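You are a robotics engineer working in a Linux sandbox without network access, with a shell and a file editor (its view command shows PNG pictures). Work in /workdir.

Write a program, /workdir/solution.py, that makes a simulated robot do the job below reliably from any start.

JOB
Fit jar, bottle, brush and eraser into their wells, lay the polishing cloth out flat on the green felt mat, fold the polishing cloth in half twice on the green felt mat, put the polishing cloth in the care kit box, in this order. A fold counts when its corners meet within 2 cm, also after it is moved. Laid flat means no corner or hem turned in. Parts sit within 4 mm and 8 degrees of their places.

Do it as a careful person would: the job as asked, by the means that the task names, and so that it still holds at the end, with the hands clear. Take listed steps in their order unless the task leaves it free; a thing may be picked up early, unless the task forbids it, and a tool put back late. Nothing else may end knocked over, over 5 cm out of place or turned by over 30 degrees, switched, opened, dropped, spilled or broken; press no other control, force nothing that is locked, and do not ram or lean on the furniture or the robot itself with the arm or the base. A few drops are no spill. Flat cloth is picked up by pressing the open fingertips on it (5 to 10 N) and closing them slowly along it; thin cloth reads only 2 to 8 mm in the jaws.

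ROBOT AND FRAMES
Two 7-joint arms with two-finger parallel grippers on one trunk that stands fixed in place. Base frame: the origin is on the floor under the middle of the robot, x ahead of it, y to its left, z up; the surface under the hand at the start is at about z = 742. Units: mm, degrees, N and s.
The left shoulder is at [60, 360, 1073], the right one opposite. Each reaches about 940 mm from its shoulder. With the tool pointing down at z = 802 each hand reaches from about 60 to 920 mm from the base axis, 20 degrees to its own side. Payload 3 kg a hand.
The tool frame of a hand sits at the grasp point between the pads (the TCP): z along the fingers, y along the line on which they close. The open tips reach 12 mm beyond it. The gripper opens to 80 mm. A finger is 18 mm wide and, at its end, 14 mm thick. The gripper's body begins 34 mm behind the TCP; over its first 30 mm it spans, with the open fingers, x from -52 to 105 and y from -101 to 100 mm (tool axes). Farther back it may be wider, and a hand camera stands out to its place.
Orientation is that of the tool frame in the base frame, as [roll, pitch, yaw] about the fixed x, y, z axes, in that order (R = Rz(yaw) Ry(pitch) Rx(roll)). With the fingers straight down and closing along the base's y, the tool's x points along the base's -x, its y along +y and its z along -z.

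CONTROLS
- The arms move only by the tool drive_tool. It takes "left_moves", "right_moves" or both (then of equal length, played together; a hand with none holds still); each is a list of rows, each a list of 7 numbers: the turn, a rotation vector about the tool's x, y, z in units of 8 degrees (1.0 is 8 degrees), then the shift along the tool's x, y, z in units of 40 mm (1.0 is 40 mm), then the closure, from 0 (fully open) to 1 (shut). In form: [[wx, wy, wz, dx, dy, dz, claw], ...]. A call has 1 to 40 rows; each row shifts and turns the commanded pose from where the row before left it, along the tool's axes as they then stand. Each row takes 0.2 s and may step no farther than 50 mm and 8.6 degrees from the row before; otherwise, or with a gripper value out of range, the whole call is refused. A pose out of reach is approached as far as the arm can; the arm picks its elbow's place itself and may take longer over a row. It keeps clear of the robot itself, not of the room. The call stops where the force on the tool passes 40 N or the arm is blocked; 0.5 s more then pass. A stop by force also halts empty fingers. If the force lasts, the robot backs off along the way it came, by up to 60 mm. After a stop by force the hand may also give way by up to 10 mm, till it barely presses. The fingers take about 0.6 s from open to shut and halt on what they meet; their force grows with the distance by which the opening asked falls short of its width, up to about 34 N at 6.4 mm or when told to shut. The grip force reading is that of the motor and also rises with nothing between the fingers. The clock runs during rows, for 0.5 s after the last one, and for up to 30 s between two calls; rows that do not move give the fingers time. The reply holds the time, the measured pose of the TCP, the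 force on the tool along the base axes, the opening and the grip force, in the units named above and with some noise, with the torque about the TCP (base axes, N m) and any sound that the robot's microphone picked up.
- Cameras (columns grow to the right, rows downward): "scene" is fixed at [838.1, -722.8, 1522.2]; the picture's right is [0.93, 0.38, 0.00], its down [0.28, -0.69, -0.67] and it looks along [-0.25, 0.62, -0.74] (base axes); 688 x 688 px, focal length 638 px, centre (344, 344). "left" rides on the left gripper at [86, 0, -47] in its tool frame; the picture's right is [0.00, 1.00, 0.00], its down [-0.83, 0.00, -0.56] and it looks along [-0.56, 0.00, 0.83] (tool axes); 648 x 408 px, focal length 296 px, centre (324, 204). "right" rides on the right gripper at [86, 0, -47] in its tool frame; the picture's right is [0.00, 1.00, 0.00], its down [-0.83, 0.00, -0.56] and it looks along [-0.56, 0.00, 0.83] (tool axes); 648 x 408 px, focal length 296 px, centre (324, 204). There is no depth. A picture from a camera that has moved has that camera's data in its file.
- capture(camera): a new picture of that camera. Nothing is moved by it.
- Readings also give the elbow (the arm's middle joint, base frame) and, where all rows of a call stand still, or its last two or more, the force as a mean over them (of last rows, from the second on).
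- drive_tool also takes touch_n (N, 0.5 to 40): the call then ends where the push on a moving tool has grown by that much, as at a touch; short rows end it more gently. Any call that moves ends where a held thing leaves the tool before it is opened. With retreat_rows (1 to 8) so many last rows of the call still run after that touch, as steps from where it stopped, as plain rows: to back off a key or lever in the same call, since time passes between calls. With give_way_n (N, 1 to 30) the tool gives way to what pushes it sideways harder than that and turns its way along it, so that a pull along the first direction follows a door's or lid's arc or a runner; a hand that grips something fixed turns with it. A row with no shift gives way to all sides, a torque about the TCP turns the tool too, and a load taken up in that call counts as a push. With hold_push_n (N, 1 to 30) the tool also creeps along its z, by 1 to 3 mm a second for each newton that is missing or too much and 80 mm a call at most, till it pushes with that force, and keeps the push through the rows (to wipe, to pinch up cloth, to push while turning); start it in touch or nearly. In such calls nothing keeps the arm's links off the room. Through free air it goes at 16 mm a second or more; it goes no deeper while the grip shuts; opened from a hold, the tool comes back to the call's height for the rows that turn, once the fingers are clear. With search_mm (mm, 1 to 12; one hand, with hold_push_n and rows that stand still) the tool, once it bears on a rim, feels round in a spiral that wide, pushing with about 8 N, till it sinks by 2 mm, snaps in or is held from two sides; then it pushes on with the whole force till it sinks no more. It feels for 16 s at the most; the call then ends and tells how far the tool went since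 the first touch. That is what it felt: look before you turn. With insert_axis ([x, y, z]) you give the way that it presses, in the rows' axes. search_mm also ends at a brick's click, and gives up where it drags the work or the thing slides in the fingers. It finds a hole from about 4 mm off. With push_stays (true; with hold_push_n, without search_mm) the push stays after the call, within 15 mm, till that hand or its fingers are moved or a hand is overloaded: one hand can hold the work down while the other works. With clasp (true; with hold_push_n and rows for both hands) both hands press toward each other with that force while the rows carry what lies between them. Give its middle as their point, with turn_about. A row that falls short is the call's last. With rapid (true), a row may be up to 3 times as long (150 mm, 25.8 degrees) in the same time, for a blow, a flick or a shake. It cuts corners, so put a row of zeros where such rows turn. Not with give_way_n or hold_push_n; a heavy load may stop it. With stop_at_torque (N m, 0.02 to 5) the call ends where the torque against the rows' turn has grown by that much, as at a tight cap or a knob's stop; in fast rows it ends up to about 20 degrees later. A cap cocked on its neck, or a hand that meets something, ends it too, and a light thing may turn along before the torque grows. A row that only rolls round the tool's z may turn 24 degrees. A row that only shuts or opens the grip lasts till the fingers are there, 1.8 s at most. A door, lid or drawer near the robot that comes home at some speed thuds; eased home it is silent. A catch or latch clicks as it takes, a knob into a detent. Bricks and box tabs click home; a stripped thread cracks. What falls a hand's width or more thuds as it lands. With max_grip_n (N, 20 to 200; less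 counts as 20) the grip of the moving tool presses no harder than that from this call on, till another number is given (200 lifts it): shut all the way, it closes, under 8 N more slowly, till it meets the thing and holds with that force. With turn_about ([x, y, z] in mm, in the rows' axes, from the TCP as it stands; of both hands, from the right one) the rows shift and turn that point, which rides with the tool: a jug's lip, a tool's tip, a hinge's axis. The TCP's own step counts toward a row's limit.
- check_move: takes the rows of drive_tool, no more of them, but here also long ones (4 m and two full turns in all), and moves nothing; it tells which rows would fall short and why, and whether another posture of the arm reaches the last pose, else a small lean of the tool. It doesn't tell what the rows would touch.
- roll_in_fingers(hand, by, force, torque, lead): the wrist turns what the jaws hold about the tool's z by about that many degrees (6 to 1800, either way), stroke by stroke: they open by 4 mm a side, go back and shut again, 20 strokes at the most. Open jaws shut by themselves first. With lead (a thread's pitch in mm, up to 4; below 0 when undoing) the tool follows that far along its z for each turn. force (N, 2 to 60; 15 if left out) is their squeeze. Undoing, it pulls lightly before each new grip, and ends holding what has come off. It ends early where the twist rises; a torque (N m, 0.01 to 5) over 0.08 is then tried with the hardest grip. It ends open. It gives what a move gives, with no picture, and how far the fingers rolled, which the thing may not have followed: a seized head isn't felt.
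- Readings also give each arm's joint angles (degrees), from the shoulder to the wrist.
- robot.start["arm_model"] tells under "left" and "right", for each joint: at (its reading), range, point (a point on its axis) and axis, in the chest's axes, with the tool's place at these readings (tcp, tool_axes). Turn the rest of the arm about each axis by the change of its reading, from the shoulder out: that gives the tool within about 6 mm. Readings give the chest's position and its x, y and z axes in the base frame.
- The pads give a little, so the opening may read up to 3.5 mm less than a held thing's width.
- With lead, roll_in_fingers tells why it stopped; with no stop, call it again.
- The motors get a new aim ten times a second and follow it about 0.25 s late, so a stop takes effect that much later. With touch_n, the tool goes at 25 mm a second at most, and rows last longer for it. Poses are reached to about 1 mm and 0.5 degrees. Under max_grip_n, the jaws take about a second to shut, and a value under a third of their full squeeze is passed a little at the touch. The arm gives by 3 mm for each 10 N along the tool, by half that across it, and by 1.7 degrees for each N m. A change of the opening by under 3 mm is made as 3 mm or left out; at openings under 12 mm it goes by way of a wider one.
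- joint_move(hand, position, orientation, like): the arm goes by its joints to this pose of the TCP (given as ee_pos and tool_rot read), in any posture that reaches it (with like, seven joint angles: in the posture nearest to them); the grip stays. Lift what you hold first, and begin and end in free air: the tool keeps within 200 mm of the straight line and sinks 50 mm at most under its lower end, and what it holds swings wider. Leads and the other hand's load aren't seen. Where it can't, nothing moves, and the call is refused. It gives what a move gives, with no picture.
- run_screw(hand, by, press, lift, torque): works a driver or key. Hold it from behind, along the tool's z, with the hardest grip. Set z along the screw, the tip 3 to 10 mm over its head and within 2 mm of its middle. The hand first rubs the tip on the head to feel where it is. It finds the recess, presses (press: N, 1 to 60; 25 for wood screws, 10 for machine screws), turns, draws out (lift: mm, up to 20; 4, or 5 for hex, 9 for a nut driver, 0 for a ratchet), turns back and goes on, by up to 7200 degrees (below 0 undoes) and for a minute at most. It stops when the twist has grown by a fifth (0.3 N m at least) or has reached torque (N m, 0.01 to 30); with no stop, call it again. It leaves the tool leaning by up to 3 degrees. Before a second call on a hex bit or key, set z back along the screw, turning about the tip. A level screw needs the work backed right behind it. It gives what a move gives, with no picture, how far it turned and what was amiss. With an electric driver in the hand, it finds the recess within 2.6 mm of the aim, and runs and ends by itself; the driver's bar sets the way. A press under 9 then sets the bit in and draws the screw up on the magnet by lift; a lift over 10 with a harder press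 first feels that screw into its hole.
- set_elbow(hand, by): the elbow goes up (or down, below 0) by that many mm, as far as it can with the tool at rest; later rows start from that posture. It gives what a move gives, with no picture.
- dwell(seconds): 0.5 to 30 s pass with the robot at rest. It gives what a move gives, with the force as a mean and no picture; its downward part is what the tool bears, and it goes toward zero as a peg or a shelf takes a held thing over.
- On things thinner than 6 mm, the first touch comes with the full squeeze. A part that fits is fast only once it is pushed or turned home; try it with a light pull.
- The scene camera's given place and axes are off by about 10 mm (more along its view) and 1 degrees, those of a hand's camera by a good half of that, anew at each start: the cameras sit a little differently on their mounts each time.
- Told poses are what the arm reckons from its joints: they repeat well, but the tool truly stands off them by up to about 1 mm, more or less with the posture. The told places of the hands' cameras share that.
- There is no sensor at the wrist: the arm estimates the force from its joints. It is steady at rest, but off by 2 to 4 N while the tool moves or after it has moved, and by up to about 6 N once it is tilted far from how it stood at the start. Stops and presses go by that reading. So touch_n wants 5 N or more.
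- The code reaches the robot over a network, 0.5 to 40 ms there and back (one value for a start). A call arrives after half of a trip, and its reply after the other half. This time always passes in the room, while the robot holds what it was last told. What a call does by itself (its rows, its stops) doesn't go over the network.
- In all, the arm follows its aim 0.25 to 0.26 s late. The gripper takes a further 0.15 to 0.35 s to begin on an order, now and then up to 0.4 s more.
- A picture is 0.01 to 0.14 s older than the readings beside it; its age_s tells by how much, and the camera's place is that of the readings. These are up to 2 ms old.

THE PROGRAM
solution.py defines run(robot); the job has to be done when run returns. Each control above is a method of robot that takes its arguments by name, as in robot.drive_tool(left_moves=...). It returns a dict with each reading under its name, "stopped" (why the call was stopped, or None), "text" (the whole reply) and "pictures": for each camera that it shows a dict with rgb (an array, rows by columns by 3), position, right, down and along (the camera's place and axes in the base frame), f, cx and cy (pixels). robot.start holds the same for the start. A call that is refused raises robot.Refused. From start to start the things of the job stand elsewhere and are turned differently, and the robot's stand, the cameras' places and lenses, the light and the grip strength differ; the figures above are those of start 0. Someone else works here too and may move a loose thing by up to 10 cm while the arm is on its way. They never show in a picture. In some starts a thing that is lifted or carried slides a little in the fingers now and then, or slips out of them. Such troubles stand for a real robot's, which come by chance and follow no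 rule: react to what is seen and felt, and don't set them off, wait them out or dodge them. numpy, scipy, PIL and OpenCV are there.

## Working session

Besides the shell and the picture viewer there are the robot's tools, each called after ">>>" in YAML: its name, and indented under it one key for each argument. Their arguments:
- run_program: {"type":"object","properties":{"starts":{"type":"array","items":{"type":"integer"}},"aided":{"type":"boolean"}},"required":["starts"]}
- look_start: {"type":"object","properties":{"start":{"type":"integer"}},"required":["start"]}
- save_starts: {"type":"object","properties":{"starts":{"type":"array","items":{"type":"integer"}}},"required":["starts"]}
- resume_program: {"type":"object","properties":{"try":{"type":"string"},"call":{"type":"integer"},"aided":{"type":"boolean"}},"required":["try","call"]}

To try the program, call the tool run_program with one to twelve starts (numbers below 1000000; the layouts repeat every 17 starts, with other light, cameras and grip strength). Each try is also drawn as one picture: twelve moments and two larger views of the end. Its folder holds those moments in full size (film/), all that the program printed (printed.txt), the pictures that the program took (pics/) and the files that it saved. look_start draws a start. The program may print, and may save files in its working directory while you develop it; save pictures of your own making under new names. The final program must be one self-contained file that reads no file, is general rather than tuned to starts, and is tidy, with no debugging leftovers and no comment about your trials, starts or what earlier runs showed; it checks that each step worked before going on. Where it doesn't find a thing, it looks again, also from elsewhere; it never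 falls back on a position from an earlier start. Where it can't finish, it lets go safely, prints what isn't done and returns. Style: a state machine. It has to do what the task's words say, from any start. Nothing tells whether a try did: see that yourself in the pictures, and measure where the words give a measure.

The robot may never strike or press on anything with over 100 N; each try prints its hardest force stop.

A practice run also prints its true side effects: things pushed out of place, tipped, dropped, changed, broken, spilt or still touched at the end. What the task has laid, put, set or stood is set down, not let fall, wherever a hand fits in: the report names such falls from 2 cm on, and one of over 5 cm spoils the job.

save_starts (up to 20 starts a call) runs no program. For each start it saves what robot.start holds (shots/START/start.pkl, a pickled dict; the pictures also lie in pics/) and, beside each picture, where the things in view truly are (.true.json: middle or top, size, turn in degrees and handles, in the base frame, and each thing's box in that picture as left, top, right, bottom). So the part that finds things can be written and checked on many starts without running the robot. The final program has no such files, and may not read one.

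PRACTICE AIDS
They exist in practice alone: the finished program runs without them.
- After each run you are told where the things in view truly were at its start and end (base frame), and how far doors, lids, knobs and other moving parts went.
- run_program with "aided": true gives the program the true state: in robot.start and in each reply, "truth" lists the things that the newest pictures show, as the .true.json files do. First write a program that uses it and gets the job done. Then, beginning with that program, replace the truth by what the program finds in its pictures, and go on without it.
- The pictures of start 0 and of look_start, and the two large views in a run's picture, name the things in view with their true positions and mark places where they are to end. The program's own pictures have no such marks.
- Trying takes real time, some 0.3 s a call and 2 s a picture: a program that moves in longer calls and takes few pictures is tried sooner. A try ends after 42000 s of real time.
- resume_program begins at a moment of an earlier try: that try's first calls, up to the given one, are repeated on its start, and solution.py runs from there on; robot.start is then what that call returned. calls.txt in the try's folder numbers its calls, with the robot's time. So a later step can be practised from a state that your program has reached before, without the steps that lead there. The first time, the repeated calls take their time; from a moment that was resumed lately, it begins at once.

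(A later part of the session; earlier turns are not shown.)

```bash
cd /workdir; cat m_cloth.py
```

```text
# ---------------------------------------------------------------------------
# The cloth
# ---------------------------------------------------------------------------

HALF = CLOTH_SIDE / 2
CLOTH_GRIP_N = 20
PINCH_GAP = 57
GATHERED_GAP = 22
SCOOPED_GAP = 16
SCOOP_REACH = 47
JOG_DISTANCE = 70
TRAY_CORNER = vec(-TRAY_SIZE[0], TRAY_SIZE[1]) / 2
BUNCH_ASIDE = -40
AHEAD, LEFT, BACK, RIGHT = 0.0, 90.0, 180.0, -90.0
SIDE = {"left": 1, "right": -1}
PRESSING_HAND = np.vstack([HAND_BODY, finger_points(FULL_OPENING)])
CLOTH_STEPS = ("lay the cloth flat", "fold it once", "fold it a second time", "put it in the box")
DRAW_Z = 808.0
DRAW_PATH = ((-115, 180), (-110, 103), (-70, 33), (-5, -10), (58, -55))
TRAIL = 115.0

# How far the fingertips are aimed below the face of flat cloth; the arm gives, with about 2 N for each mm.
STROKE_DEPTH = 5.0
SLIDE_DEPTH = 3.3
PINCH_DEPTH = 4.4
SCOOP_DEPTH = {"left": 6.6, "right": 4.4}
PAT_DEPTH = -1.1

# The ways of both hands with the cloth: how far along (the second fold's as a share of its way) and how high.
CORNER_LIFT = ((0, 800), (0, 825), (15, 792), (30, 766), (-30, 762))
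FIRST_LIFT = ((0, 800), (0, 830), (-50, 900))
FIRST_LAY = ((-20, 880), (40, 830), (100, 785), (130, 763))
SECOND_LIFT = ((0.04, 792),)
SECOND_LAY = ((0.19, 812), (0.38, 830), (0.61, 822), (0.81, 794), (0.93, 777), (1, 766))


def touching(pose):
    """The pose at the height where the fingertips just meet flat cloth."""
    return at_height(pose, MAT_Z + TIP_LENGTH + 2.5 + pose[4] / 10)


def handiest(spot, z, yaw):
    """The hand and upright pose, at yaw or half a turn from it, that reach a spot with the most to spare."""
    choices = [(hand, vec(*spot, z, wrap(yaw) + flip, 0, 0)) for hand, flip in product(HANDS, (0, -180, 180))]
    return max(choices, key=lambda choice: min(reach_margin(*choice), 40))


def drawn_apart(poses):
    """Poses high over those of both hands, with more room between them."""
    back = vec(*80 * heading(poses["right"][3]), 0, 0, 0, 0)
    return {"left": at_height(poses["left"], TRAVEL_Z), "right": at_height(poses["right"], TRAVEL_Z) - back}


class ClothWork(PartStates):
    """Looking at the cloth, sliding it and pinching it."""

    cloth = None

    @property
    def home(self):
        """Where the cloth's middle should be for folding."""
        return vec(self.mat.origin[0] - MAT_SIZE[0] / 2 + HALF + 14, 100)

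    @property
    def tray(self):
        return self.box @ Frame.upright(*TRAY_CENTRE, 0, 0)

    @property
    def stroke_ends(self):
        """How far to the right and to the left the fingers can draw the cloth."""
        return {RIGHT: self.box.origin[1] + BOX_SIZE[1] / 2 + 75, LEFT: self.mat.origin[1] + 365}

    def see_cloth(self, level=MAT_Z + 2):
        """Looks from above, from one place after another, till the cloth's whole rim has been seen."""
        target = self.cloth.centre if self.cloth else self.mat((0, 270, 0))[:2]
        views = []
        for turn, elsewhere in ((0, (0, 0)), (40, (0, 300)), (-40, (-60, -300)), (0, (-250, 0)), (70, (0, 0))):
            views.append(self.unscreened(self.look_at(target - (40, 0), 1030, turn)))
            cloth = Silhouette(views, self.mat.origin, level)
            if cloth.whole:
                self.cloth = cloth
                return cloth
            target = (cloth.centre + cloth.cut.mean(axis=0)) / 2 if cloth.found else self.mat((*elsewhere, 0))[:2]
        raise GiveUp("the cloth was not found")

    def cloth_stayed(self, hand, slack):
        return self.cloth.stayed(self.unscreened(self.look(hand)), slack)

    def hover(self, poses, height, **options):
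        """Takes the hands to that height over the cloth. Returns why they stopped, or None."""
        return self.arms.move({hand: [raised(touching(pose), height)] for hand, pose in poses.items()}, **options)

    def bear_down(self, poses, depth):
        """Presses the fingertips on the cloth, by one depth or by one for each hand. Returns the aims."""
        self.hover(poses, 3, step=15, rest=0)
        depths = depth if isinstance(depth, dict) else dict.fromkeys(poses, depth)
        pressed = {hand: raised(touching(pose), -depths[hand]) for hand, pose in poses.items()}
        self.arms.move({hand: [pose] for hand, pose in pressed.items()}, step=3)
        return pressed

    def plan_slide(self, start, end):
        """The hand and poses that get farthest along a slide; start and end are x, y and the hand's yaw."""
        fence = Obstacle(self.mat @ Frame.upright(0, MAT_SIZE[1] / 2 + 115, 0, 0), (500, 100), 0, TRAVEL_Z)
        obstacles, choices = self.obstacles() + [fence], []
        for hand, flip, pitch in product(HANDS, (-180, 0, 180), (0, 10, 18)):
            poses = [touching(vec(x, y, 0, yaw + flip, pitch, 0)) for x, y, yaw in np.linspace(start, end, 21)]
            margins = [min(reach_margin(hand, pose), 3 * clearance(Frame.of_tool(pose)(PRESSING_HAND), obstacles) - 15)
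                       for pose in poses]
            count = next((k for k, margin in enumerate(margins) if margin < 0), len(poses))
            if count > 1:
                twist = abs(poses[count // 2][3] - bearing(poses[count // 2][:2] - SHOULDERS[hand][:2]))
                merit = count - pitch / 20 + min(40, *margins[:count]) / 40 - twist / 400
                choices.append((merit, hand, poses[0], poses[count - 1]))
        return max(choices, key=lambda choice: choice[0])[1:] if choices else None

    def slide_cloth(self, start, end, depth=SLIDE_DEPTH):
        """Slides the cloth under the open fingertips, if it still lies where it did."""
        plan, arms = self.plan_slide(start, end), self.arms
        if plan is None:
            return
        hand, first, last = plan
        self.bring(hand, at_height(first, TRAVEL_Z))
        if not self.cloth_stayed(hand, 20):
            return
        arms.go(hand, raised(first, 45), rest=0)
        height = self.bear_down({hand: first}, depth)[hand][2]
        arms.go(hand, at_height(last, height), step=25, turn=5, rest=0)
        arms.go(hand, raised(arms.aim[hand], 50), step=30, rest=0)
        self.cloth.centre = self.cloth.centre + (last - first)[:2] * 0.8

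    def stroke(self, way, aside):
        """Draws the cloth along the mat by its leading edge; what trails behind unrolls on the felt."""
        cloth = self.cloth
        point, facing = cloth.edge(way + cloth.yaw, aside)
        point = point - heading(facing) * 18
        end = vec(point[0] + self.home[0] - cloth.centre[0], self.stroke_ends[way], way)
        self.slide_cloth(vec(*point, facing), end, STROKE_DEPTH)

    def work_fingers(self, poses, goal, drift=(0, 0)):
        """Takes the fingers of pressed hands slowly to an opening; the hands drift by so much for each mm of it."""
        arms, first = self.arms, max(map(self.arms.opening, poses))

        def paths(gaps):
            return {hand: [pose + (first - gap) * vec(*drift, 0, 0, 0, 0) for gap in gaps] for hand, pose in poses.items()}

        for _ in range(8):
            now = max(map(arms.opening, poses), key=lambda opening: abs(opening - goal))
            if abs(now - goal) < 3:
                break
            gaps = np.linspace(now, goal, 1 + round(abs(now - goal) / 5))[1:]
            if arms.play(paths(gaps), dict.fromkeys(poses, gaps), max_grip_n=200):
                arms.move(paths([max(map(arms.opening, poses))]), gaps={hand: arms.opening(hand) for hand in poses})

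    def shut_on_cloth(self, poses, height, force=CLOTH_GRIP_N):
        """Takes the pressure off the mat, with the hands at that height over the cloth, and shuts the fingers."""
        for _ in range(3):
            if not self.hover(poses, height, step=4):
                break
        for _ in range(4):
            stopped = self.arms.set_gap(dict.fromkeys(poses, 0), max_grip_n=force)
            if not stopped and all(self.arms.opening(hand) < 10 for hand in poses):
                break

    def spread_out(self, poses, gap, depth, drift=(0, 0)):
        """Opens the fingers while they press lightly, which spreads a ridge or a curl flat, and lifts them off."""
        self.work_fingers(self.bear_down(poses, depth), gap, drift)
        self.lift_off(poses)

    def pinch(self, poses):
        """Gathers a ridge of cloth in each hand. Returns whether all hold one; if not, the cloth is spread again."""
        self.work_fingers(self.bear_down(poses, PINCH_DEPTH), GATHERED_GAP)
        self.shut_on_cloth(poses, 1.5)
        if self.holding_cloth(poses):
            return True
        self.unpinch(poses)
        return False

    def unpinch(self, poses):
        self.arms.set_gap(dict.fromkeys(poses, GATHERED_GAP))
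        self.spread_out(poses, PINCH_GAP, PINCH_DEPTH)

    def lift_off(self, hands=HANDS):
        self.arms.move({hand: [raised(self.arms.aim[hand], 45)] for hand in hands}, step=15, rest=0)

    def part_hands(self):
        self.arms.move({hand: [pose] for hand, pose in drawn_apart(self.arms.aim).items()}, rest=0)

    def holding_cloth(self, hands):
        """Whether each of the hands has two layers or more between its fingers."""
        return all(1.6 < self.arms.opening(hand) < 10 for hand in hands)

    def bring_both(self, poses, gap):
        """Brings both hands to their poses over the cloth, if it still lies where it did. Returns whether it does."""
        self.arms.travel(drawn_apart(poses), dict.fromkeys(HANDS, gap))
        stayed = all(self.cloth_stayed(hand, 13) for hand in HANDS)
        if stayed:
            self.arms.move({hand: [pose] for hand, pose in poses.items()}, step=30)
        return stayed

    def carry_cloth(self, poses, way, rows, **options):
        """Moves both upright hands from their poses along way, to the lengths and heights in rows."""
        self.arms.move({hand: [vec(*pose[:2] + way * along, z, *pose[3:5], 0) for along, z in rows]
                        for hand, pose in poses.items()}, **options)

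    def square_corner(self, direction, floor):
        """Closes the fingers on the floor across the open corner, which pushes back the layers that stand out."""
        arms, rim = self.arms, self.cloth.rim
        out, side = heading(direction), heading(direction + 90)
        tip = (rim @ out).max()
        across = rim[np.abs(rim @ out - tip + 20) < 1.5] @ side
        spot, wide = out * (tip - 11) + side * (across.max() + across.min()) / 2, min(FULL_OPENING, np.ptp(across) + 14)
        hand, pose = handiest(spot, floor + TIP_LENGTH, direction)
        if hand_clearance(raised(pose, 5), wide, self.obstacles()) < 1:
            return
        self.bring(hand, at_height(pose, 850), wide)
        if not self.cloth_stayed(hand, 8):
            return
        low = raised(pose, -1.2)
        arms.go(hand, raised(pose, 30), step=30, rest=0)
        arms.go(hand, raised(pose, 5), step=12, rest=0)
        arms.go(hand, low, step=3)
        for gap in (40, 30, 20):
            self.work_fingers({hand: low}, gap)
            arms.set_gap({hand: wide}, rows=2)
        arms.go(hand, raised(pose, 60), step=25, rest=0)


class ClothStates(ClothWork):
    """The states that smooth the cloth, fold it and put it away. Each returns the next state."""

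    strokes = 0
    jogs = 0
    steps_done = 0

    def study_cloth(self):
        cloth = self.see_cloth()
        self.steps_done = int(cloth.flat)
        if not cloth.spread:
            return self.smooth_cloth
        if np.any(np.abs(cloth.centre - self.home) > (15, 30)) or abs(cloth.yaw) > 8:
            return self.centre_cloth
        return self.fold_once if cloth.flat else self.free_corner

    def smooth_cloth(self):
        cloth = self.cloth
        way = RIGHT if cloth.centre[1] > sum(self.stroke_ends.values()) / 2 else LEFT
        bunched = cloth.share < 0.5
        self.stroke(way, BUNCH_ASIDE if bunched and way == RIGHT else (0, 0, 70, 70, -70, -70)[self.strokes % 6])
        self.strokes += 1
        return self.study_cloth

    def free_corner(self):
        """Lifts the cloth near a corner that is tucked in till the tuck drops open, and lays the corner down trailing."""
        cloth = self.cloth
        corner = cloth.worst_corner()[1]
        way = LEFT if corner[1] < cloth.centre[1] else RIGHT
        hand, pose = handiest(corner + 100 * unit(cloth.centre - corner), TRAVEL_Z, cloth.yaw)
        poses = {hand: pose}
        if reach_margin(hand, touching(pose)) < 0 or hand_clearance(raised(touching(pose), 5), PINCH_GAP, self.obstacles()) < 1:
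            return self.smooth_cloth
        self.bring(hand, pose, PINCH_GAP)
        if self.cloth_stayed(hand, 13) and self.pinch(poses):
            self.carry_cloth(poses, heading(way), CORNER_LIFT, step=15)
            self.unpinch({hand: self.arms.aim[hand]})
        return self.study_cloth

    def centre_cloth(self):
        """Draws the flat cloth to where it is folded, by the edge that leads on the way there."""
        cloth = self.cloth
        way = 90 * round(bearing(self.home - cloth.centre) / 90)
        reach = 70 if way == AHEAD else HALF - 25
        self.slide_cloth(vec(*cloth.centre + heading(way + cloth.yaw) * reach, way + cloth.yaw),
                         vec(*self.home + heading(way) * reach, way))
        return self.study_cloth

    def fold_once(self):
        """Pinches the middle line, lifts it till the halves hang together, and lays them down toward the robot."""
        arms = self.arms
        near_left, near_right, far_right, far_left = self.cloth.corners(self.cloth.yaw)
        left, right = (near_left + far_left) / 2, (near_right + far_right) / 2
        yaw = bearing(right - left)
        inward = heading(yaw + RIGHT)
        poses = {"left": vec(*left + 35 * heading(yaw), MAT_Z + 45, yaw, 0, 0),
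                 "right": vec(*right - 35 * heading(yaw), MAT_Z + 45, yaw + 180, 0, 0)}
        if not self.bring_both(poses, PINCH_GAP):
            return self.study_cloth
        if not self.pinch(poses):
            self.part_hands()
            return self.study_cloth
        self.carry_cloth(poses, inward, FIRST_LIFT, step=22, rest=2)
        self.carry_cloth(poses, inward, FIRST_LAY, step=15, rest=0)
        arms.set_gap(dict.fromkeys(HANDS, 24))
        self.lift_off()
        self.part_hands()
        self.cloth.centre = self.cloth.centre + 70 * inward
        return self.place_strip

    def place_strip(self):
        """Slides the once folded cloth to where both hands reach all along it."""
        cloth, goal = self.see_cloth(), self.home + (-82, 28)
        if not cloth.folded(1):
            return self.study_cloth
        self.steps_done = 2
        within_reach = all(reach_margin(hand, touching(pose)) > 2 for hand, pose in self.scoop_poses().items())
        if within_reach and abs(cloth.yaw) < 4 and -8 < cloth.centre[0] - goal[0] < 45 and -50 < cloth.centre[1] - goal[1] < 15:
            return self.fold_twice
        self.slide_cloth(vec(*cloth.centre, cloth.yaw), vec(*goal, 0))
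        return self.place_strip

    def scoop_poses(self):
        """Both hands back to back at the strip's right end, each with one finger on the cloth and one on the mat."""
        cloth, poses = self.cloth, {}
        inward, open_side = heading(cloth.yaw + LEFT), cloth.edge(cloth.yaw, -100, 60)[0]
        for hand, inset, pitch, turn in (("left", 24, 15, -180), ("right", 134, 20, 0)):
            hem = cloth.edge(cloth.yaw + RIGHT, 35 * SIDE[hand], 50)[0]
            spot = open_side - inset * heading(cloth.yaw) + inward * ((hem - open_side) @ inward + SCOOP_REACH - PINCH_GAP / 2)
            poses[hand] = vec(*spot, MAT_Z + 45, cloth.yaw + turn, pitch, -3.5 * SIDE[hand])
        return poses

    def layer_left_lying(self, pinched):
        """Whether cloth still lies on the mat where the left hand has lifted the strip's end."""
        spots = Frame.upright(*pinched[:2], MAT_Z + 2, self.cloth.yaw)(lattice(np.arange(-20, 10, 2), np.arange(-28, -15, 2), (0,)))
        view = self.look("left")
        pixels = view.project(spots)
        shown = view.lookup(view.clear, pixels)
        return np.sum(view.lookup(redness(view), pixels)[shown] > 0.07) > 0.12 * shown.sum()

    def fold_twice(self):
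        """Scoops up both layers at the strip's right end and lays them on its left end."""
        cloth, arms, poses = self.cloth, self.arms, self.scoop_poses()
        inward = heading(cloth.yaw + LEFT)
        if not self.bring_both(poses, PINCH_GAP):
            return self.place_strip
        self.work_fingers(self.bear_down(poses, SCOOP_DEPTH), SCOOPED_GAP, inward / 2)
        held = {hand: pose + vec(*inward * (PINCH_GAP - 12) / 2, 0, 0, 0, 0) for hand, pose in poses.items()}
        self.shut_on_cloth(held, 0)
        way = inward * ((cloth.edge(cloth.yaw + LEFT)[0] - (held["left"] + held["right"])[:2] / 2) @ inward - 43)
        self.carry_cloth(held, way, SECOND_LIFT, step=18)
        if not self.holding_cloth(["left"]) or arms.opening("right") < 1.2 or self.layer_left_lying(held["left"]):
            self.hover(held, 4, step=15)
            self.work_fingers(dict(arms.aim), PINCH_GAP, inward / 2)
            self.lift_off()
            self.part_hands()
            return self.place_strip
        self.carry_cloth(held, way, SECOND_LAY, step=18)
        self.work_fingers(dict(arms.aim), 50, -inward / 2)
        self.lift_off()
        pats = {hand: pose * (1, 1, 1, 1, 1, 0) + vec(*way - 25 * inward, 0, 0, 0, 0) for hand, pose in held.items()}
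        arms.move({hand: [at_height(pose, MAT_Z + 60)] for hand, pose in pats.items()}, step=25, gaps=dict.fromkeys(HANDS, 6))
        self.spread_out(pats, 60, PAT_DEPTH, -inward / 2)
        self.part_hands()
        cloth.centre = cloth.centre + 85 * inward
        return self.place_packet

    def place_packet(self):
        """Slides the twice folded cloth to where the way into the box begins."""
        cloth, start = self.see_cloth(MAT_Z + 6), self.tray((-5, 320, 0))[:2]
        if cloth.folded(1):
            return self.place_strip
        if not cloth.folded(2):
            raise GiveUp("the second fold is not neat")
        self.steps_done = 3
        if np.all(np.abs(cloth.centre - start) < (15, 30)) and abs(cloth.yaw) < 10:
            return self.square_packet
        self.slide_cloth(vec(*cloth.centre, cloth.yaw), vec(*start, 0))
        return self.place_packet

    def square_packet(self):
        self.square_corner(self.cloth.yaw + 45, MAT_Z)
        return self.take_packet

    def take_packet(self):
        """Shuts the fingers across the corner where the two creases meet."""
        arms, cloth = self.arms, self.see_cloth(MAT_Z + 6)
        _, tip, _, far = cloth.corners(cloth.yaw)
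        pose = touching(vec(*tip + 18 * unit(far - tip), 0, bearing(far - tip), 0, 0))
        self.bring("right", at_height(pose, TRAVEL_Z))
        if not self.cloth_stayed("right", 10):
            return self.place_packet
        arms.go("right", raised(pose, 35), rest=0)
        self.work_fingers(self.bear_down({"right": pose}, SLIDE_DEPTH), GATHERED_GAP)
        self.shut_on_cloth({"right": pose}, -0.5, 200)
        if self.holding_cloth(["right"]):
            return self.stow_packet
        arms.go("right", raised(pose, 50), gap=FULL_OPENING)
        return self.take_packet

    def stow_packet(self):
        """Draws the folded cloth over the box's wall. Its layers stay in line as long as it trails and never hangs."""
        arms = self.arms
        start = arms.aim["right"]
        tail, poses = start[:2] + TRAIL * heading(start[3]), [at_height(start, 785)]
        stops = [start[:2], *self.tray(np.insert(DRAW_PATH, 2, 0, axis=1))[:, :2]]
        for point in np.vstack([np.linspace(first, last, 2 + int(np.linalg.norm(last - first) / 14))[1:] for first, last in zip(stops, stops[1:])]):
            tail = point + TRAIL * unit(tail - point)
            pose = vec(*point, DRAW_Z, bearing(tail - point), -15, 0)
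            poses.append(raised(pose, max(0.0, 10 - hand_clearance(pose, 0, self.obstacles()))))
        arms.go("right", *poses, step=16, rest=2)
        arms.set_gap({"right": 24})
        clear = arms.aim["right"] + vec(*-25 * heading(poses[-1][3]), 35, 0, 0, 0)
        arms.go("right", clear, raised(clear, 40), step=15)
        return self.check_packet

    def check_packet(self):
        """Sees whether the folded cloth lies in the tray, with its open corner in the tray's corner."""
        view = self.look_at(self.tray((-20, 0, 0)), 1000)
        self.check_box(view)
        cloth = Silhouette([self.unscreened(view)], self.mat.origin, TRAY_FLOOR + 6)
        rim = self.tray.inverse()(np.insert(cloth.rim, 2, 0, axis=1))[:, :2]
        if not cloth.found or np.abs(rim.mean(axis=0)).max() > TRAY_SIZE[0] / 2:
            return self.place_packet
        self.cloth = cloth
        if self.jogs < 2 and np.linalg.norm(rim - TRAY_CORNER, axis=1).min() > 12:
            return self.jog_packet
        if not cloth.folded(2) or np.any(np.abs(rim) > np.abs(TRAY_CORNER) + 15):
            raise GiveUp("the cloth does not lie neatly in the box")
        self.steps_done = 4
        return self.check_parts

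    def jog_packet(self):
        """Slides the folded cloth into a corner of the tray, whose walls push back the layers that stand out."""
        arms, cloth = self.arms, self.cloth
        goal = self.tray((*TRAY_CORNER - JOG_DISTANCE * np.sign(TRAY_CORNER), 0))[:2]
        first, last = (vec(*middle + 20 * heading(yaw - 45), TRAY_FLOOR + TIP_LENGTH + 3, yaw - 45, 0, 0)
                       for middle, yaw in ((cloth.centre, cloth.yaw), (goal, self.box.yaw)))
        self.bring("right", at_height(first, TRAVEL_Z), 60)
        if self.cloth_stayed("right", 25):
            arms.go("right", raised(first, 12), step=25, rest=0)
            arms.go("right", first, step=4)
            arms.go("right", last, step=8, rest=2)
            arms.go("right", raised(last, 15), raised(last, 60), step=15, rest=0)
            self.jogs += 1
        return self.check_packet

    def check_parts(self):
        """Sees, from as many sides as it takes, that every part still sits in its well."""
        doubtful = PARTS
        for turn in (0, 70, 140, -60):
            view = self.look_at(self.box((100, 0, 0)), 905, turn)
            self.check_box(view)
            doubtful = [part for part in doubtful if not self.sits_in_well(part, [view])]
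            if not doubtful:
                break
        self.seated = [part for part in PARTS if part not in doubtful]
        return None
```

```bash
cd /workdir; cat m_job.py m_main.py
```

```text
# ---------------------------------------------------------------------------
# The job
# ---------------------------------------------------------------------------

OTHER = {"left": "right", "right": "left"}
SURE = 0.55
PART_GRIP_N = 30


class GiveUp(Exception):
    """The job can't go on."""


@dataclass
class Hold:
    """A part in a hand: grip is the tool's frame in the part's, goal is where the part is going."""
    hand: str
    part: Part
    grip: Frame
    goal: Frame
    into_well: bool
    may_lean: bool = False
    release: np.ndarray = None
    first_look: Frame = None
    misses: int = 0


class Workplace:
    """The robot with what it knows about the table."""

    def __init__(self, robot):
        self.robot = robot
        self.arms = Arms(robot)
        self.cameras = {hand: Camera() for hand in HANDS}
        self.mat = self.box = None
        self.places = {}
        self.hints = {}
        self.seated = []

    def view(self, hand, picture):
        return View(self.cameras[hand], picture, Frame.of_tool(self.arms.pose(hand)), self.arms.opening(hand))

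    def look(self, hand):
        return self.view(hand, self.robot.capture(camera=hand)["pictures"][hand])

    def bring(self, hand, pose, gap=FULL_OPENING, height=TRAVEL_Z):
        """Moves one empty hand to pose, with the other one out of its way."""
        other = OTHER[hand]
        if np.linalg.norm(self.arms.aim[other][:3] - PARK[other][:3]) > 10:
            self.arms.travel({other: PARK[other]}, {other: FULL_OPENING})
        self.arms.travel({hand: pose}, {hand: gap}, height)

    def look_at(self, target, height=1000, turn=0, pitches=STEEP):
        """A picture of target by the hand nearer to it, turned so far from pointing straight at it."""
        hand = "right" if target[1] < 40 else "left"
        yaw = bearing(target[:2] - SHOULDERS[hand][:2]) / 2 + (turn if hand == "right" else -turn)
        self.bring(hand, look_pose(hand, target[:2], height, yaw, pitches))
        return self.look(hand)

    def obstacles(self, but=None):
        return box_obstacles(self.box) + [Obstacle.of_part(part, place) for part, place in self.places.items()
                                          if part != but]

    def floor(self, points):
        """The points moved down or up onto whatever level lies under them."""
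        local = self.box.inverse()(points)
        inside = np.all(np.abs(local[:, :2]) < np.array(BOX_SIZE) / 2, axis=1)
        level = np.where(local[:, 0] > TRAY_CENTRE[0] + TRAY_SIZE[0] / 2, INSERT_TOP, TRAY_FLOOR)
        return np.c_[points[:, :2], np.where(inside, level, MAT_Z)]

    def spots(self, part, points):
        """Those of the points, brought onto the floor, where no other part stands."""
        spots = self.floor(points)
        for other, place in self.places.items():
            if other != part:
                spots = spots[Obstacle.of_part(other, place).beside(spots) > 4]
        return spots

    def spot_part(self, part, views, points):
        """Looks for a part standing over one of the points and notes its place. Returns whether it was found."""
        score, place = find_part(part, views, self.spots(part, points))
        if score < 0.35:
            return False
        model = fit_part(part, views, place, (5, 5, 0), 8 * UP)
        if score > SURE or model.support > 0.7:
            self.places[part] = model.place
        return part in self.places

    def doubt(self, part):
        """Forgets a part's place, but for where to look first."""
        self.hints[part] = self.places.pop(part)(part.middle)

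    def unscreened(self, view):
        return view.behind(*[place(corners(part)) for part, place in self.places.items()])

    def check_box(self, *views):
        """Fits the box anew, after a search if it is not where it was."""
        views = [self.unscreened(view) for view in views]
        for start in (lambda: self.box, lambda: find_box(views, self.mat)[1]):
            model = Model(start() or self.box, box_outline(self.seated), (5, 5, 0, 0, 0, 1), darker_inside=True)
            fit([model], views, (5, 2, 1))
            if model.support > 0.8:
                self.box = model.place
                self.places.update({part: part.seat(self.box) for part in self.seated})
                return

    def sits_in_well(self, part, views):
        seat = part.seat(self.box)
        model = Model(seat, part_outline(part, INSERT_TOP - WELL_FLOOR), (1, 1, 6, 0, 0, 0))
        views = [view.behind(*[place(corners(other)) for other, place in self.places.items() if other != part])
                 for view in views]
        fit([model], views, (5, 2, 1))
        coloured = part_probes(part).agreement(views, seat.origin[None], seat.axes)[0] > 0.1
        miss = model.place.origin - seat.origin
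        return coloured and model.support > 0.65 and np.abs(miss[:2]).max() < 4 and -8 < miss[2] < 3

    def check_seat(self, part, views):
        """Notes the part as seated if the pictures show it down in its well. Returns whether they do."""
        if self.sits_in_well(part, views):
            self.hints.pop(part, None)
            self.places[part] = part.seat(self.box)
            self.seated.append(part)
        return part in self.seated


class PartStates(Workplace):
    """The states that bring the parts into their wells. Each returns the next state."""

    hold = None

    @property
    def part(self):
        return next((part for part in PARTS if part not in self.seated), None)

    def survey(self):
        """Finds mat, box and parts, and learns from them how the hand cameras sit."""
        views = {hand: [] for hand in HANDS}

        def look_from(**targets):
            self.arms.travel({hand: look_pose(hand, *target) for hand, target in targets.items()},
                             dict.fromkeys(HANDS, FULL_OPENING))
            for hand in HANDS:
                views[hand].append(self.look(hand))

        look_from(left=((590, 200), 1030, 0), right=((590, -220), 1030, 0))
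        look_from(left=((760, 200), 1030, 0), right=((760, -220), 1030, 0))
        for hand in HANDS:
            self.cameras[hand].balance(views[hand])
        score, self.mat = find_mat(views["left"] + views["right"])
        if score < SURE:
            return self.survey
        mat = Model(self.mat, mat_outline, (60, 60, 0, 0, 0, 5), darker_inside=True)
        fit([mat], views["left"] + views["right"], (30, 15, 8))
        score, self.box = find_box(views["right"], mat.place)
        if score < SURE:
            return self.survey
        wells, far_end = self.box((90, 0, 0))[:2], mat.place((-40, 290, 0))[:2]
        look_from(left=(far_end, 960, -90), right=(wells, 900, 0))
        look_from(left=(far_end, 930, -20), right=(wells, 890, 80))
        look_from(left=(far_end, 960, 50), right=(wells, 900, 155))
        everything = views["left"] + views["right"]
        fit([mat], everything, (30, 20, 12, 6), self.cameras.values())
        box = Model(find_box(views["right"], mat.place)[1], box_outline(()), (15, 15, 0, 0, 0, 5), darker_inside=True)
        fit([mat, box], everything, (6, 4, 2, 1, 1), self.cameras.values())
        if min(mat.support, box.support) < 0.75:
            return self.survey
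        self.mat, self.box = mat.place, box.place
        for part in PARTS:
            self.spot_part(part, views["left"][:3] + views["right"][:2], self.mat(part_area()))
        return self.choose_part

    def choose_part(self):
        if self.part is None:
            return self.study_cloth
        if self.hints:
            return self.inspect_part
        return self.take_part if len(self.places) == len(PARTS) else self.search_part

    def search_part(self):
        """Looks from one place after another for a part whose place is not known."""
        part = next(part for part in PARTS if part not in self.places)
        area, best = self.mat(part_area()), (0.4, None)
        for offset, turn in (((-60, -80), 0), ((-60, 160), 0), ((-40, -300), 0), ((80, -80), 70), ((80, 160), 70),
                             ((-200, 0), 0), ((40, -300), 90), ((-60, 330), 0)):
            view = self.look_at(self.mat((*offset, 0)), 1020, turn)
            if self.spot_part(part, [view], area):
                return self.choose_part
            best = max(best, find_any_way(part, [view], self.spots(part, area[::3])), key=lambda found: found[0])
            if best[0] > 0.8:
                break
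        if best[1] is None:
            raise GiveUp(f"the {part.name} was not found")
        self.hints[part] = best[1](part.middle)
        return self.inspect_part

    def inspect_part(self):
        """Looks from three sides at the place where a part should be, and finds how it stands or lies."""
        part, hint = self.hints.popitem()
        views = [self.look_at(hint, 910, turn, SLANTING) for turn in (-50, 20, 100)]
        if np.linalg.norm(hint - self.box.origin) < 220:
            self.check_box(*[view.behind(hint + lattice(*[(-30, 30)] * 3)) for view in views])
        if part is not self.part or not self.check_seat(part, views):
            merit, place = find_any_way(part, [self.unscreened(view) for view in views], self.spots(part, around(hint, 130, 6)))
            if merit > SURE:
                self.places[part] = place
        return self.choose_part

    def free_places(self, part, near):
        """Places on the mat or in the tray where a part can be stood, the roomiest and nearest first."""
        spots = self.mat(lattice(np.arange(-130, 0, 25), np.arange(-130, 150, 25), (0,)))
        spots = spots[spots[:, 1] < 40]
        room = np.min([obstacle.beside(spots) for obstacle in self.obstacles(but=part)], axis=0)
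        spots = np.vstack([spots, self.box((*TRAY_CENTRE, TRAY_FLOOR - MAT_Z))])
        order = np.argsort(-np.minimum([*room, 95], 110) + np.linalg.norm(spots - near, axis=1) / 20)
        return [Frame.upright(*spots[k], self.mat.yaw + yaw) for k in order[:3] for yaw in (90 * (part is ERASER), 45, 135)]

    def plan_transfer(self, part):
        """The hold and grasp that take a part to its well, else to a free place to stand or lie on, or None."""
        place, obstacles, seat = self.places[part], self.obstacles(but=part), part.seat(self.box)
        fallen, free = place.tilt > UPRIGHT, self.free_places(part, place.origin)
        options = [("right", seat)] * (not fallen) + list(product(HANDS[::-1], free))
        if fallen:
            as_it_lies = [Frame(spot.origin - place.axes @ part.middle * (1, 1, 0), place.axes) for spot in free[::3]]
            options += product(HANDS[::-1], [laid_down(part, spot) for spot in free] + as_it_lies)
        for hand, goal in options:
            transfer = best_transfer(hand, part, place, goal, obstacles)
            if transfer:
                grasp, side, grip = transfer
                return Hold(hand, part, grip, goal, goal is seat, fallen), grasp, side
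        return None

    def free_part(self):
        """Draws a part that is hemmed in toward more room, under the shut fingertips."""
        part, arms = self.part, self.arms
        place, obstacles = self.places[part], self.obstacles(but=part)
        middle, points = place(part.middle), place(corners(part))
        taller = [obstacle for obstacle in obstacles if obstacle.top > middle[2]] or obstacles
        way = max((vec(*40 * heading(self.box.yaw + turn), 0, 0, 0, 0) for turn in range(0, 360, 45)),
                  key=lambda way: min(obstacle.beside(middle + way[:3]) for obstacle in taller))
        top = points[points[:, 2] > points[:, 2].max() - 3].mean(axis=0) + TIP_LENGTH * UP - 0.3 * way[:3]

        def comfort(hand, pose):
            return min(ease(hand, step, 0, obstacles, 2.0) for step in (pose, pose + way)) - abs(pose[4]) / 100

        hand, pose = max(((hand, vec(*top, yaw, pitch, 0)) for hand, yaw, pitch in product(HANDS, range(-180, 181, 30), (0, 25))),
                         key=lambda choice: comfort(*choice))
        if comfort(hand, pose) < -0.3:
            raise GiveUp(f"no hand can get at the {part.name}")
        self.bring(hand, at_height(pose, TRAVEL_Z), 1)
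        self.doubt(part)
        arms.go(hand, raised(pose, 12), step=25)
        arms.go(hand, raised(pose, -10), step=3, rest=0, touch_n=6)
        arms.go(hand, raised(arms.aim[hand], -2), raised(arms.aim[hand], -2) + way, step=5)
        return self.choose_part

    def take_part(self):
        part, arms = self.part, self.arms
        plan = self.plan_transfer(part)
        if plan is None:
            return self.free_part
        hold, grasp, side = plan
        hand = hold.hand
        self.bring(hand, at_height(grasp, TRAVEL_Z), open_gap(part, hold.grip))
        views = [self.look(hand)]
        if not self.still_there(part, views[0]):
            return self.choose_part
        arms.go(hand, at_height(grasp, max(grasp[2] + 35, Obstacle.of_part(part, side).top + 20)), step=30)
        views.append(self.look(hand))
        model = fit_part(part, views, side, *((vec(2, 2, 2), 1) if hold.may_lean else ((5, 5, 0), 5 * UP)))
        self.doubt(part)
        if model.support < 0.55:
            return self.choose_part
        grasp = (model.place @ hold.grip).as_pose(grasp[3])
        arms.go(hand, raised(grasp, 25), step=25, rest=0)
        if arms.go(hand, grasp, step=5, touch_n=10):
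            return self.choose_part
        arms.home_in(hand, grasp, tolerance=0.8, tries=3)
        arms.set_gap({hand: 0}, max_grip_n=PART_GRIP_N)
        miss = model.place.inverse()(arms.pose(hand)[:3]) - hold.grip.origin
        closing = hold.grip.axes[:, 1]
        hold.grip = Frame(hold.grip.origin + miss - closing * (miss @ closing), hold.grip.axes)
        self.hold = hold
        if not self.holding():
            return self.let_go
        if part.round:
            hold.first_look = self.in_hand(self.look(hand), hold.grip.inverse(), [(0, 0)], 2)
        return self.carry_part

    def still_there(self, part, view):
        """Checks the loose parts in a close picture; False if the part to take or a neighbour has been moved."""
        for other, place in list(self.places.items()):
            if other in self.seated or (other != part and not view.lookup(view.clear, view.project(place(corners(other)))).all()):
                continue
            model = Model(place, part_outline(other), (3, 3, 0, 0, 0, 0))
            fit([model], [view], (4, 2))
            if model.support < 0.6 and part_probes(other).agreement([view], place.origin[None], place.axes)[0] < 0.3:
                self.doubt(other)
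        return not self.hints

    def holding(self):
        return -6 < self.arms.opening(self.hold.hand) - self.hold.part.span(self.hold.grip) < 4

    def in_hand(self, view, start, slides, slack):
        """The held part's frame in the tool's: the best fit from start on, with each of some slides (ahead, up)."""
        closing = self.hold.grip.axes[:, 1]
        freedom = (*(0.4 + slack * (1 - np.abs(closing))), *(slack * np.abs(closing)))
        models = [Model(view.tool @ start.nudged(vec(*(ahead * np.cross(closing, UP) + up * UP), 0, 0, 0)),
                        part_outline(self.hold.part), freedom) for ahead, up in slides]
        for model in models:
            fit([model], [view], (4, 2, 1))
        best = max(enumerate(models), key=lambda pair: pair[1].support - 0.01 * pair[0])[1]
        return view.tool.inverse() @ best.place

    def slid_grip(self, view):
        """The grip as it is now, judged by how the part has shifted in the picture since it was taken."""
        hold = self.hold
        now = self.in_hand(view, hold.first_look, [(0, 0), (0, -6), (7, -4), (-7, -4), (0, -12)], 5)
        return hold.grip @ hold.first_look @ now.inverse()

    def carry_part(self):
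        hold, arms = self.hold, self.arms
        start, obstacles = arms.aim[hold.hand], self.obstacles()
        _, hold.release = best_release(hold.hand, hold.part, hold.grip, hold.goal, obstacles, start[3], hold.may_lean)
        hover = raised(hold.release, 15 + (INSERT_TOP - WELL_FLOOR) * hold.into_well)
        cargo = hold.grip.inverse()(np.vstack([band.vertices[::5] for band in LOOKS[hold.part]]))
        arms.go(hold.hand, *low_route(hold.hand, start, hover, cargo, obstacles), hover, step=35)
        if not self.holding():
            return self.let_go
        return self.insert_part if hold.into_well else self.stand_part

    def insert_part(self):
        """Lowers the part into its well; where it meets the rim, it comes again a little to one side."""
        hold, arms = self.hold, self.arms
        hand, view = hold.hand, self.look(hold.hand)
        self.check_box(view.behind((view.tool @ hold.grip.inverse())(corners(hold.part))))
        seat = hold.part.seat(self.box)
        if np.linalg.norm(seat.origin - hold.goal.origin) > 5:
            hold.goal = seat
            return self.carry_part
        seat = seat @ hold.goal.inverse() @ Frame.of_tool(hold.release) @ hold.grip.inverse()
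        grip = self.slid_grip(view) if hold.part.round else hold.grip
        slide = (hold.grip @ grip.inverse())(hold.part.middle) - hold.part.middle
        sunk_grip = Frame(hold.grip.origin - slide[2] * UP, hold.grip.axes)
        if hold.misses >= 6 or np.linalg.norm(slide) > 11:
            hold.grip, hold.goal, hold.into_well = sunk_grip, self.free_places(hold.part, seat.origin)[0], False
            return self.carry_part
        if (np.linalg.norm(slide[:2]) < 2) != (hold.misses == 1):
            grip = sunk_grip
        offset = heading(135 * hold.misses) * min(0.4 * hold.misses + 0.5, 2.2) * (hold.misses > hold.part.round)
        release = (seat @ grip).as_pose(hold.release[3]) + vec(*offset, 0, 0, 0, 0)
        depth = INSERT_TOP - WELL_FLOOR
        arms.go(hand, raised(release, depth + 5), step=8)
        arms.home_in(hand, raised(release, depth + 5), grip.inverse().origin)
        entry = arms.aim[hand]
        if not arms.go(hand, raised(entry, -10), step=2.5, rest=0, touch_n=6):
            arms.go(hand, raised(entry, -depth - 9), step=3, rest=0, touch_n=7)
        if not self.holding() or arms.pose(hand)[2] < release[2] + depth / 2:
            return self.let_go
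        hold.misses += 1
        arms.go(hand, raised(release, depth + 8), step=8)
        return self.insert_part if self.holding() else self.let_go

    def stand_part(self):
        hold = self.hold
        self.arms.go(hold.hand, raised(hold.release, -6), step=3, rest=0, touch_n=6)
        return self.let_go

    def let_go(self):
        """Opens the fingers, lifts them clear, and sees whether the part sits in its well."""
        hold, arms, self.hold = self.hold, self.arms, None
        hand, part = hold.hand, hold.part
        pose = arms.aim[hand]
        self.hints[part] = (Frame.of_tool(pose) @ hold.grip.inverse())(part.middle)
        if arms.opening(hand) > 15:
            arms.set_gap({hand: min(FULL_OPENING, arms.opening(hand) + (8 if hold.into_well else 20))})
        arms.go(hand, at_height(pose, max(pose[2], TRAVEL_Z)), step=25)
        if hold.into_well:
            view = self.look(hand)
            self.check_box(view.behind(part.seat(self.box)(corners(part))))
            self.check_seat(part, [view])
        return self.choose_part


def part_area():
    return lattice(np.arange(-300, 240, 5), np.arange(-450, 450, 5), (0,))
class Job(ClothStates):
    """Runs the states one after another, each a limited number of times."""

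    VISITS = 14

    def run(self, state):
        visits = Counter()
        try:
            while state:
                visits[state.__name__, self.part] += 1
                if visits[state.__name__, self.part] > self.VISITS and state != self.choose_part:
                    raise GiveUp(f"{state.__name__} does not succeed")
                state = state()
        except Exception as reason:
            print(f"Stopped: {reason}.")
        undone = [f"fit the {part.name}" for part in PARTS if part not in self.seated] + [*CLOTH_STEPS[self.steps_done:]]
        print("Not done: " + ", ".join(undone) + "." if undone else "Done.")
        with suppress(self.robot.Refused):
            self.withdraw()

    def withdraw(self):
        """Sets down whatever a hand still holds, and takes both hands clear."""
        arms = self.arms
        for hand in HANDS:
            if arms.gap[hand] == 0 and arms.opening(hand) > 1:
                arms.go(hand, at_height(arms.aim[hand], MAT_Z + 20), step=5, touch_n=6)
                arms.set_gap({hand: min(FULL_OPENING, arms.opening(hand) + 20)})
        arms.travel(PARK, dict.fromkeys(HANDS, FULL_OPENING))


def run(robot):
    job = Job(robot)
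    job.run(job.survey)
```

```bash
cd /workdir; cat m_fabric.py; cat devjob.py; cat x4.py; cat x13.py; cat x15.py; cat pt.py
```

```text
# ---------------------------------------------------------------------------
# The looks of the cloth
# ---------------------------------------------------------------------------

CLOTH_SIDE = 302.0


def redness(view):
    red, green, blue = cv2.split(view.colours)
    return np.minimum(red - green, 3 * (green - blue)) / (red + green + 0.05)


class Silhouette:
    """The cloth from above: the largest patch of ground that is orange in every view that shows it."""

    def __init__(self, views, centre, level=MAT_Z + 2):
        origin = np.round(centre[:2]) - (400, 560)
        ground = lattice(origin[0] + np.arange(800), origin[1] + np.arange(1120), (level,)).reshape(1120, 800, 3)
        seen, bare = np.zeros((2, *ground.shape[:2]), bool)
        for view in views:
            pixels = view.project(ground).astype(np.float32)
            shown = view.lookup(view.clear, pixels)
            seen |= shown
            bare |= shown & (cv2.remap(redness(view), pixels, None, cv2.INTER_LINEAR) < 0.07)
        mask = cv2.morphologyEx((seen & ~bare).astype(np.uint8), cv2.MORPH_OPEN, np.ones((3, 3)))
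        contours = cv2.findContours(mask, cv2.RETR_EXTERNAL, cv2.CHAIN_APPROX_NONE)[0]
        contour = max(contours, key=cv2.contourArea, default=np.zeros((1, 1, 2), np.int32))
        inside = cv2.fillPoly(np.zeros_like(mask), [contour], 1)
        self.level = level
        self.rim = contour[:, 0] + origin
        self.points = ground[inside > 0][:, :2]
        self.centre = self.points.mean(axis=0)
        self.share = len(self.points) / CLOTH_SIDE ** 2
        hidden = ndimage.binary_dilation(~seen, iterations=3)[contour[:, 0, 1], contour[:, 0, 0]]
        self.cut = self.rim[hidden]

    @property
    def found(self):
        return self.share > 0.08

    @property
    def whole(self):
        return self.found and len(self.cut) < 15

    @property
    def yaw(self):
        """The turn of the smallest rectangle round it, between -45 and 45 degrees."""
        return wrap(cv2.minAreaRect(self.rim.astype(np.float32))[2], 90)

    def extent(self, direction):
        return np.ptp(self.rim @ heading(direction))

    def edge(self, direction, aside=0.0, length=110.0):
        """The middle and the outward bearing of a stretch of the rim that faces in direction."""
        out, left = heading(direction), heading(direction + 90)
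        local = (self.rim - self.centre) @ np.c_[left, out] - (aside, 0)
        stations = np.arange(-length / 2, length / 2 + 1, 5)
        depths = [local[np.abs(local[:, 0] - station) < 2, 1].max(initial=-np.inf) for station in stations]
        met = np.isfinite(depths)
        slope, depth = np.polyfit(stations[met], np.array(depths)[met], 1)
        return self.centre + left * aside + out * depth, direction - math.degrees(math.atan(slope))

    def corners(self, yaw):
        """Its outermost points: near left, near right, far right and far left."""
        return np.array([self.rim[np.argmax(self.rim @ heading(yaw + turn))] for turn in (135, 225, 315, 45)])

    def worst_corner(self):
        """Of the points where its edges would meet, the one farthest off the rim: how far, the point, its bearing."""
        found = []
        for direction in self.yaw + np.arange(0, 360, 90):
            (first, facing), (second, turned_facing) = self.edge(direction, 80, 60), self.edge(direction + 90, -80, 60)
            normals = np.array([heading(facing), heading(turned_facing)])
            point = np.linalg.lstsq(normals, np.sum(normals * (first, second), axis=1), rcond=None)[0]
            found.append((np.linalg.norm(self.rim - point, axis=1).min(), point, direction + 45))
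        return max(found, key=lambda corner: corner[0])

    @property
    def spread(self):
        return self.share > 0.985

    @property
    def flat(self):
        return self.spread and self.worst_corner()[0] < 7

    def folded(self, times):
        """Whether it has the outline of a cloth folded in half so many times."""
        short, long = sorted(self.extent(self.yaw + turn) for turn in (0, 90))
        if times == 1:
            return 0.47 < self.share < 0.59 and short < 172 and 285 < long < 328
        return 0.22 < self.share < 0.34 and long < 190

    def stayed(self, view, slack):
        """Whether a later picture still shows cloth all over it, but for slack along the rim."""
        points = self.points[::23]
        points = points[[cv2.pointPolygonTest(self.rim.astype(np.float32), point.tolist(), True) > slack for point in points]]
        pixels = view.project(np.insert(points, 2, self.level, axis=1))
        shown = view.lookup(view.clear, pixels)
        return np.sum(view.lookup(redness(view), pixels)[shown] < 0.07) < 8 + 0.01 * shown.sum()
import pickle,time,glob,os,traceback,io
np.set_printoptions(precision=1,suppress=True,linewidth=200)
class Spy:
    def __init__(s,robot):
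        s.r=robot; s.start=robot.start; s.Refused=robot.Refused; s.log=[]; s.n=0; s.truth=robot.start.get('truth'); s.last=robot.start; s.tag=''
        s.f=open('trace.txt','w'); s.pic=open('log.pks','wb'); s.k=0; s.known={}
    def say(s,*a): print(*a,file=s.f,flush=True)
    def __getattr__(s,name):
        def f(**k):
            t=time.time(); r=getattr(s.r,name)(**k); s.n+=1
            if 'clock' in r:
                s.last=r
                hs=[h for h in HANDS if h+'_moves' in k or k.get('hand')==h]
                line='#%d t=%.1f real %.0f n=%d %s %s'%(s.n,r['clock'],time.time()-t,len(k.get('left_moves') or k.get('right_moves') or []),{a:b for a,b in k.items() if 'moves' not in a} or '',r['stopped'] or '')
                for h in hs: line+=' | %s %s %s F%s o%.1f g%.0f'%(h[0],r[h+'_ee_pos'],r[h+'_tool_rot'],r[h+'_force'],r[h+'_opening'],r[h+'_grip_force'])
                extra=[l for l in r['text'].split('\n') if not l.startswith(('left','right','clock','chest','stopped')) or ' hand' in l[:12]]
                s.say(line,*extra)
            if name=='capture':
                d={**s.last,**r}; c=k['camera']; p=dict(d['pictures'][c]); p['rgb']=cv2.imencode('.png',p['rgb'],[cv2.IMWRITE_PNG_COMPRESSION,1])[1]; d['pictures']={c:p}
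                pickle.dump((s.tag,c,d),s.pic); s.pic.flush(); s.say('#%d pic %d %s %s'%(s.n,s.k,c,s.tag)); s.k+=1
                for t in r.get('truth',[]):
                    n=t['name']; v=np.array(t.get('own_corners') or t.get('centre') or t.get('top')).round().astype(int).tolist()
                    v=(v,t.get('turn'),t.get('lies_open'),t.get('top_z'))
                    if s.known.get(n)!=v:
                        s.known[n]=v; s.say('     truth',n,*[x for x in v if x is not None])
            return r
        return f
class Pick(pickle.Pickler):
    def persistent_id(s,o):
        if isinstance(o,Spy): return 'spy'
        if isinstance(o,Part): return 'part:'+o.name
        if isinstance(o,type) and o.__name__ in globals() and globals()[o.__name__] is o: return 'class:'+o.__name__
def unpick(f,spy):
    u=pickle.Unpickler(f)
    u.persistent_load=lambda i: spy if i=='spy' else next(p for p in PARTS if p.name==i[5:]) if i[:5]=='part:' else globals()[i[6:]]
    return u.load()
QUIET=('choose_part','let_go','carry_part','study_cloth','take_part','survey','insert_part','place_strip','place_packet')
def note(*a): SPY.say('   >',*a)
def spread(C): return [round(float(np.linalg.norm(np.subtract(C[i],C[j])))) for i,j in((0,1),(1,2),(2,3),(3,0),(0,2),(1,3))]
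_see=ClothStates.see_cloth
def see_noted(self,*a,**k):
    c=_see(self,*a,**k); K=c.corners(c.yaw); t=SPY.known.get('polishing cloth')
    note('cloth share %.3f yaw %.1f'%(c.share,c.yaw),c.centre.round(),K.astype(int).tolist(),spread(K),'TRUE',t and (spread(t[0]),t[2:]))
    return c
ClothStates.see_cloth=see_noted
def run(robot):
    global SPY
    SPY=spy=Spy(robot); job=Job(spy); name='survey'
    if RESUME:
        best=None
        for f in glob.glob('/workdir/runs/%s*/snap_*.pkl'%RESUME[0]):
            if abs(float(f.split('snap_')[1].split('_')[0])-robot.start['clock'])<0.6 and (best is None or f>best): 
                d=unpick(open(f,'rb'),spy)
                if np.allclose(d[1]['arms'].reading['right_ee_pos']+d[1]['arms'].reading['left_ee_pos'],robot.start['right_ee_pos']+robot.start['left_ee_pos'],atol=1): best=f; name,state=d
        job.__dict__.update(state); name=RESUME[1] if len(RESUME)>1 else name
    k=[0]
    def wrapped(n,fn):
        def w():
            spy.tag=n; k[0]+=1
            with open('snap_%.1f_%03d_%s.pkl'%(job.arms.reading['clock'],k[0],n),'wb') as f: Pick(f).dump((n,{a:b for a,b in job.__dict__.items() if type(b).__name__!="function"}))
            spy.say('== %s %s (after call %d)'%(n,job.part.name if job.part else '',spy.n)); n in QUIET or print(n,end=' ')
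            if n in STOP.split(','): return None
            t=time.process_time(); nxt=fn(); spy.say('   cpu %.1f'%(time.process_time()-t)); return nxt
        w.__name__=n; return w
    import inspect,re
    src=open('/workdir/solution.py').read()
    for n in set(re.findall(r'self\.(\w+)(?= if | else |$|,|\))',src,re.M))|{name}:
        fn=getattr(type(job),n,None)
        if inspect.isfunction(fn) and len(inspect.signature(fn).parameters)==1 and 'def %s(self)'%n in src: setattr(job,n,wrapped(n,getattr(job,n)))
    job.survey_=getattr(job,name)
    try: job.run(job.survey_)
    except Exception: traceback.print_exc(); spy.say(traceback.format_exc())

def show(self,tag,*hands):
    old=SPY.tag; SPY.tag=tag; SPY.known.pop('polishing cloth',None)
    for h in hands: self.look(h) if h in HANDS else self.robot.capture(camera=h)
    t=SPY.known.get('polishing cloth'); SPY.tag=old; hs=[h for h in hands if h in HANDS] or ['right']
    SPY.say('   @',tag,t and t[0],t and t[-1],'o',[self.arms.opening(h) for h in hs],self.arms.pose(hs[0])[:3].round().astype(int).tolist())
Job.show=show

import os
START=int((os.getcwd().split('start')[-1].split('/')[0] or 0) if 'start' in os.getcwd() else 0)
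N=START%12
JOG_DISTANCE=(72,66,60)[N%3]
SQUARE=N//3%2
print('VARIANT',START,'jog',JOG_DISTANCE,'square',SQUARE)
if not SQUARE: ClothWork.square_corner=lambda *a: None
_carry=ClothWork.carry_cloth
def carry_cloth(self,poses,way,rows,**k):
    _carry(self,poses,way,rows,**k)
    if rows is SECOND_LAY: self.show('over','left')
    if rows is SECOND_LIFT: self.show('Dlift','left')
ClothWork.carry_cloth=carry_cloth
_spread=ClothWork.spread_out
def spread_out(self,*a):
    if SPY.tag=='fold_twice': self.show('risen','left')
    _spread(self,*a)
    if SPY.tag=='fold_twice': self.show('after','left')
ClothWork.spread_out=spread_out
_lying=ClothStates.layer_left_lying
def lying(self,p):
    r=_lying(self,p); SPY.say('   @@ lying',r); return r
ClothStates.layer_left_lying=lying

def run(robot):
    global SPY
    SPY=spy=Spy(robot); job=Job(spy)
    f=sorted(glob.glob('/workdir/runs/%s*/snap_*_fold_twice.pkl'%RESUME[0]))[-1]
    job.__dict__.update(unpick(open(f,'rb'),spy)[1]); self=job
    cloth, arms, poses = self.cloth, self.arms, self.scoop_poses()
    inward = heading(cloth.yaw + LEFT)
    held = {hand: pose + vec(*inward * (PINCH_GAP - 12) / 2, 0, 0, 0, 0) for hand, pose in poses.items()}
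    way = inward * ((cloth.edge(cloth.yaw + LEFT)[0] - (held["left"] + held["right"])[:2] / 2) @ inward - 43)
    arms.reading=robot.start; arms.gap=dict.fromkeys(HANDS,0)
    along,z=SECOND_LIFT[0]
    arms.aim={hand: vec(*pose[:2] + way * along, z, *pose[3:5], 0) for hand,pose in held.items()}
    S=lambda t: self.show(t,'left','right','scene')
    S('lift')
    self.carry_cloth(held, way, SECOND_LAY[:3], step=18); S('mid')
    self.carry_cloth(held, way, SECOND_LAY[3:4], step=18); S('late')
    self.carry_cloth(held, way, SECOND_LAY[4:], step=18); S('over')
    self.work_fingers(dict(arms.aim), 50, -inward / 2); S('open')
    self.carry_cloth(dict(arms.aim),inward,((15,772),(35,786),(45,812)),step=12,rest=0); S('lifted')
    pats = {hand: pose * (1, 1, 1, 1, 1, 0) + vec(*way - 25 * inward, 0, 0, 0, 0) for hand, pose in held.items()}
    arms.move({hand: [at_height(pose, MAT_Z + 60)] for hand, pose in pats.items()}, step=25, gaps=dict.fromkeys(HANDS, 6)); S('shut')
    p=self.bear_down(pats,PAT_DEPTH); S('down')
    self.work_fingers(p,60,-inward/2); S('spread')
    self.lift_off(); S('after')
# python3 pt.py COLS SCALE state tag:cam,tag:cam run run ...
import sys
from pk import read
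from vw import grid
ims=[];lab=[]
for r in sys.argv[4:]:
    L=read(r)
    for w in sys.argv[3].split(','):
        t,c,*n=w.split(':'); m=[i for i,x in enumerate(L) if x[0]==t and x[1][0]==c]
        if not m: continue
        i=m[int(n[0]) if n else -1]; im=L[i][2]['pictures'][L[i][1]]['rgb'][:,:,::-1]
        if c=='s':
            import cv2; im=cv2.resize(im[180:490,60:552],(648,408))
        ims.append(im); lab.append(f'{r} {i} {t}')
grid(ims,int(sys.argv[1]),'v/a.jpg',float(sys.argv[2]),lab)
```

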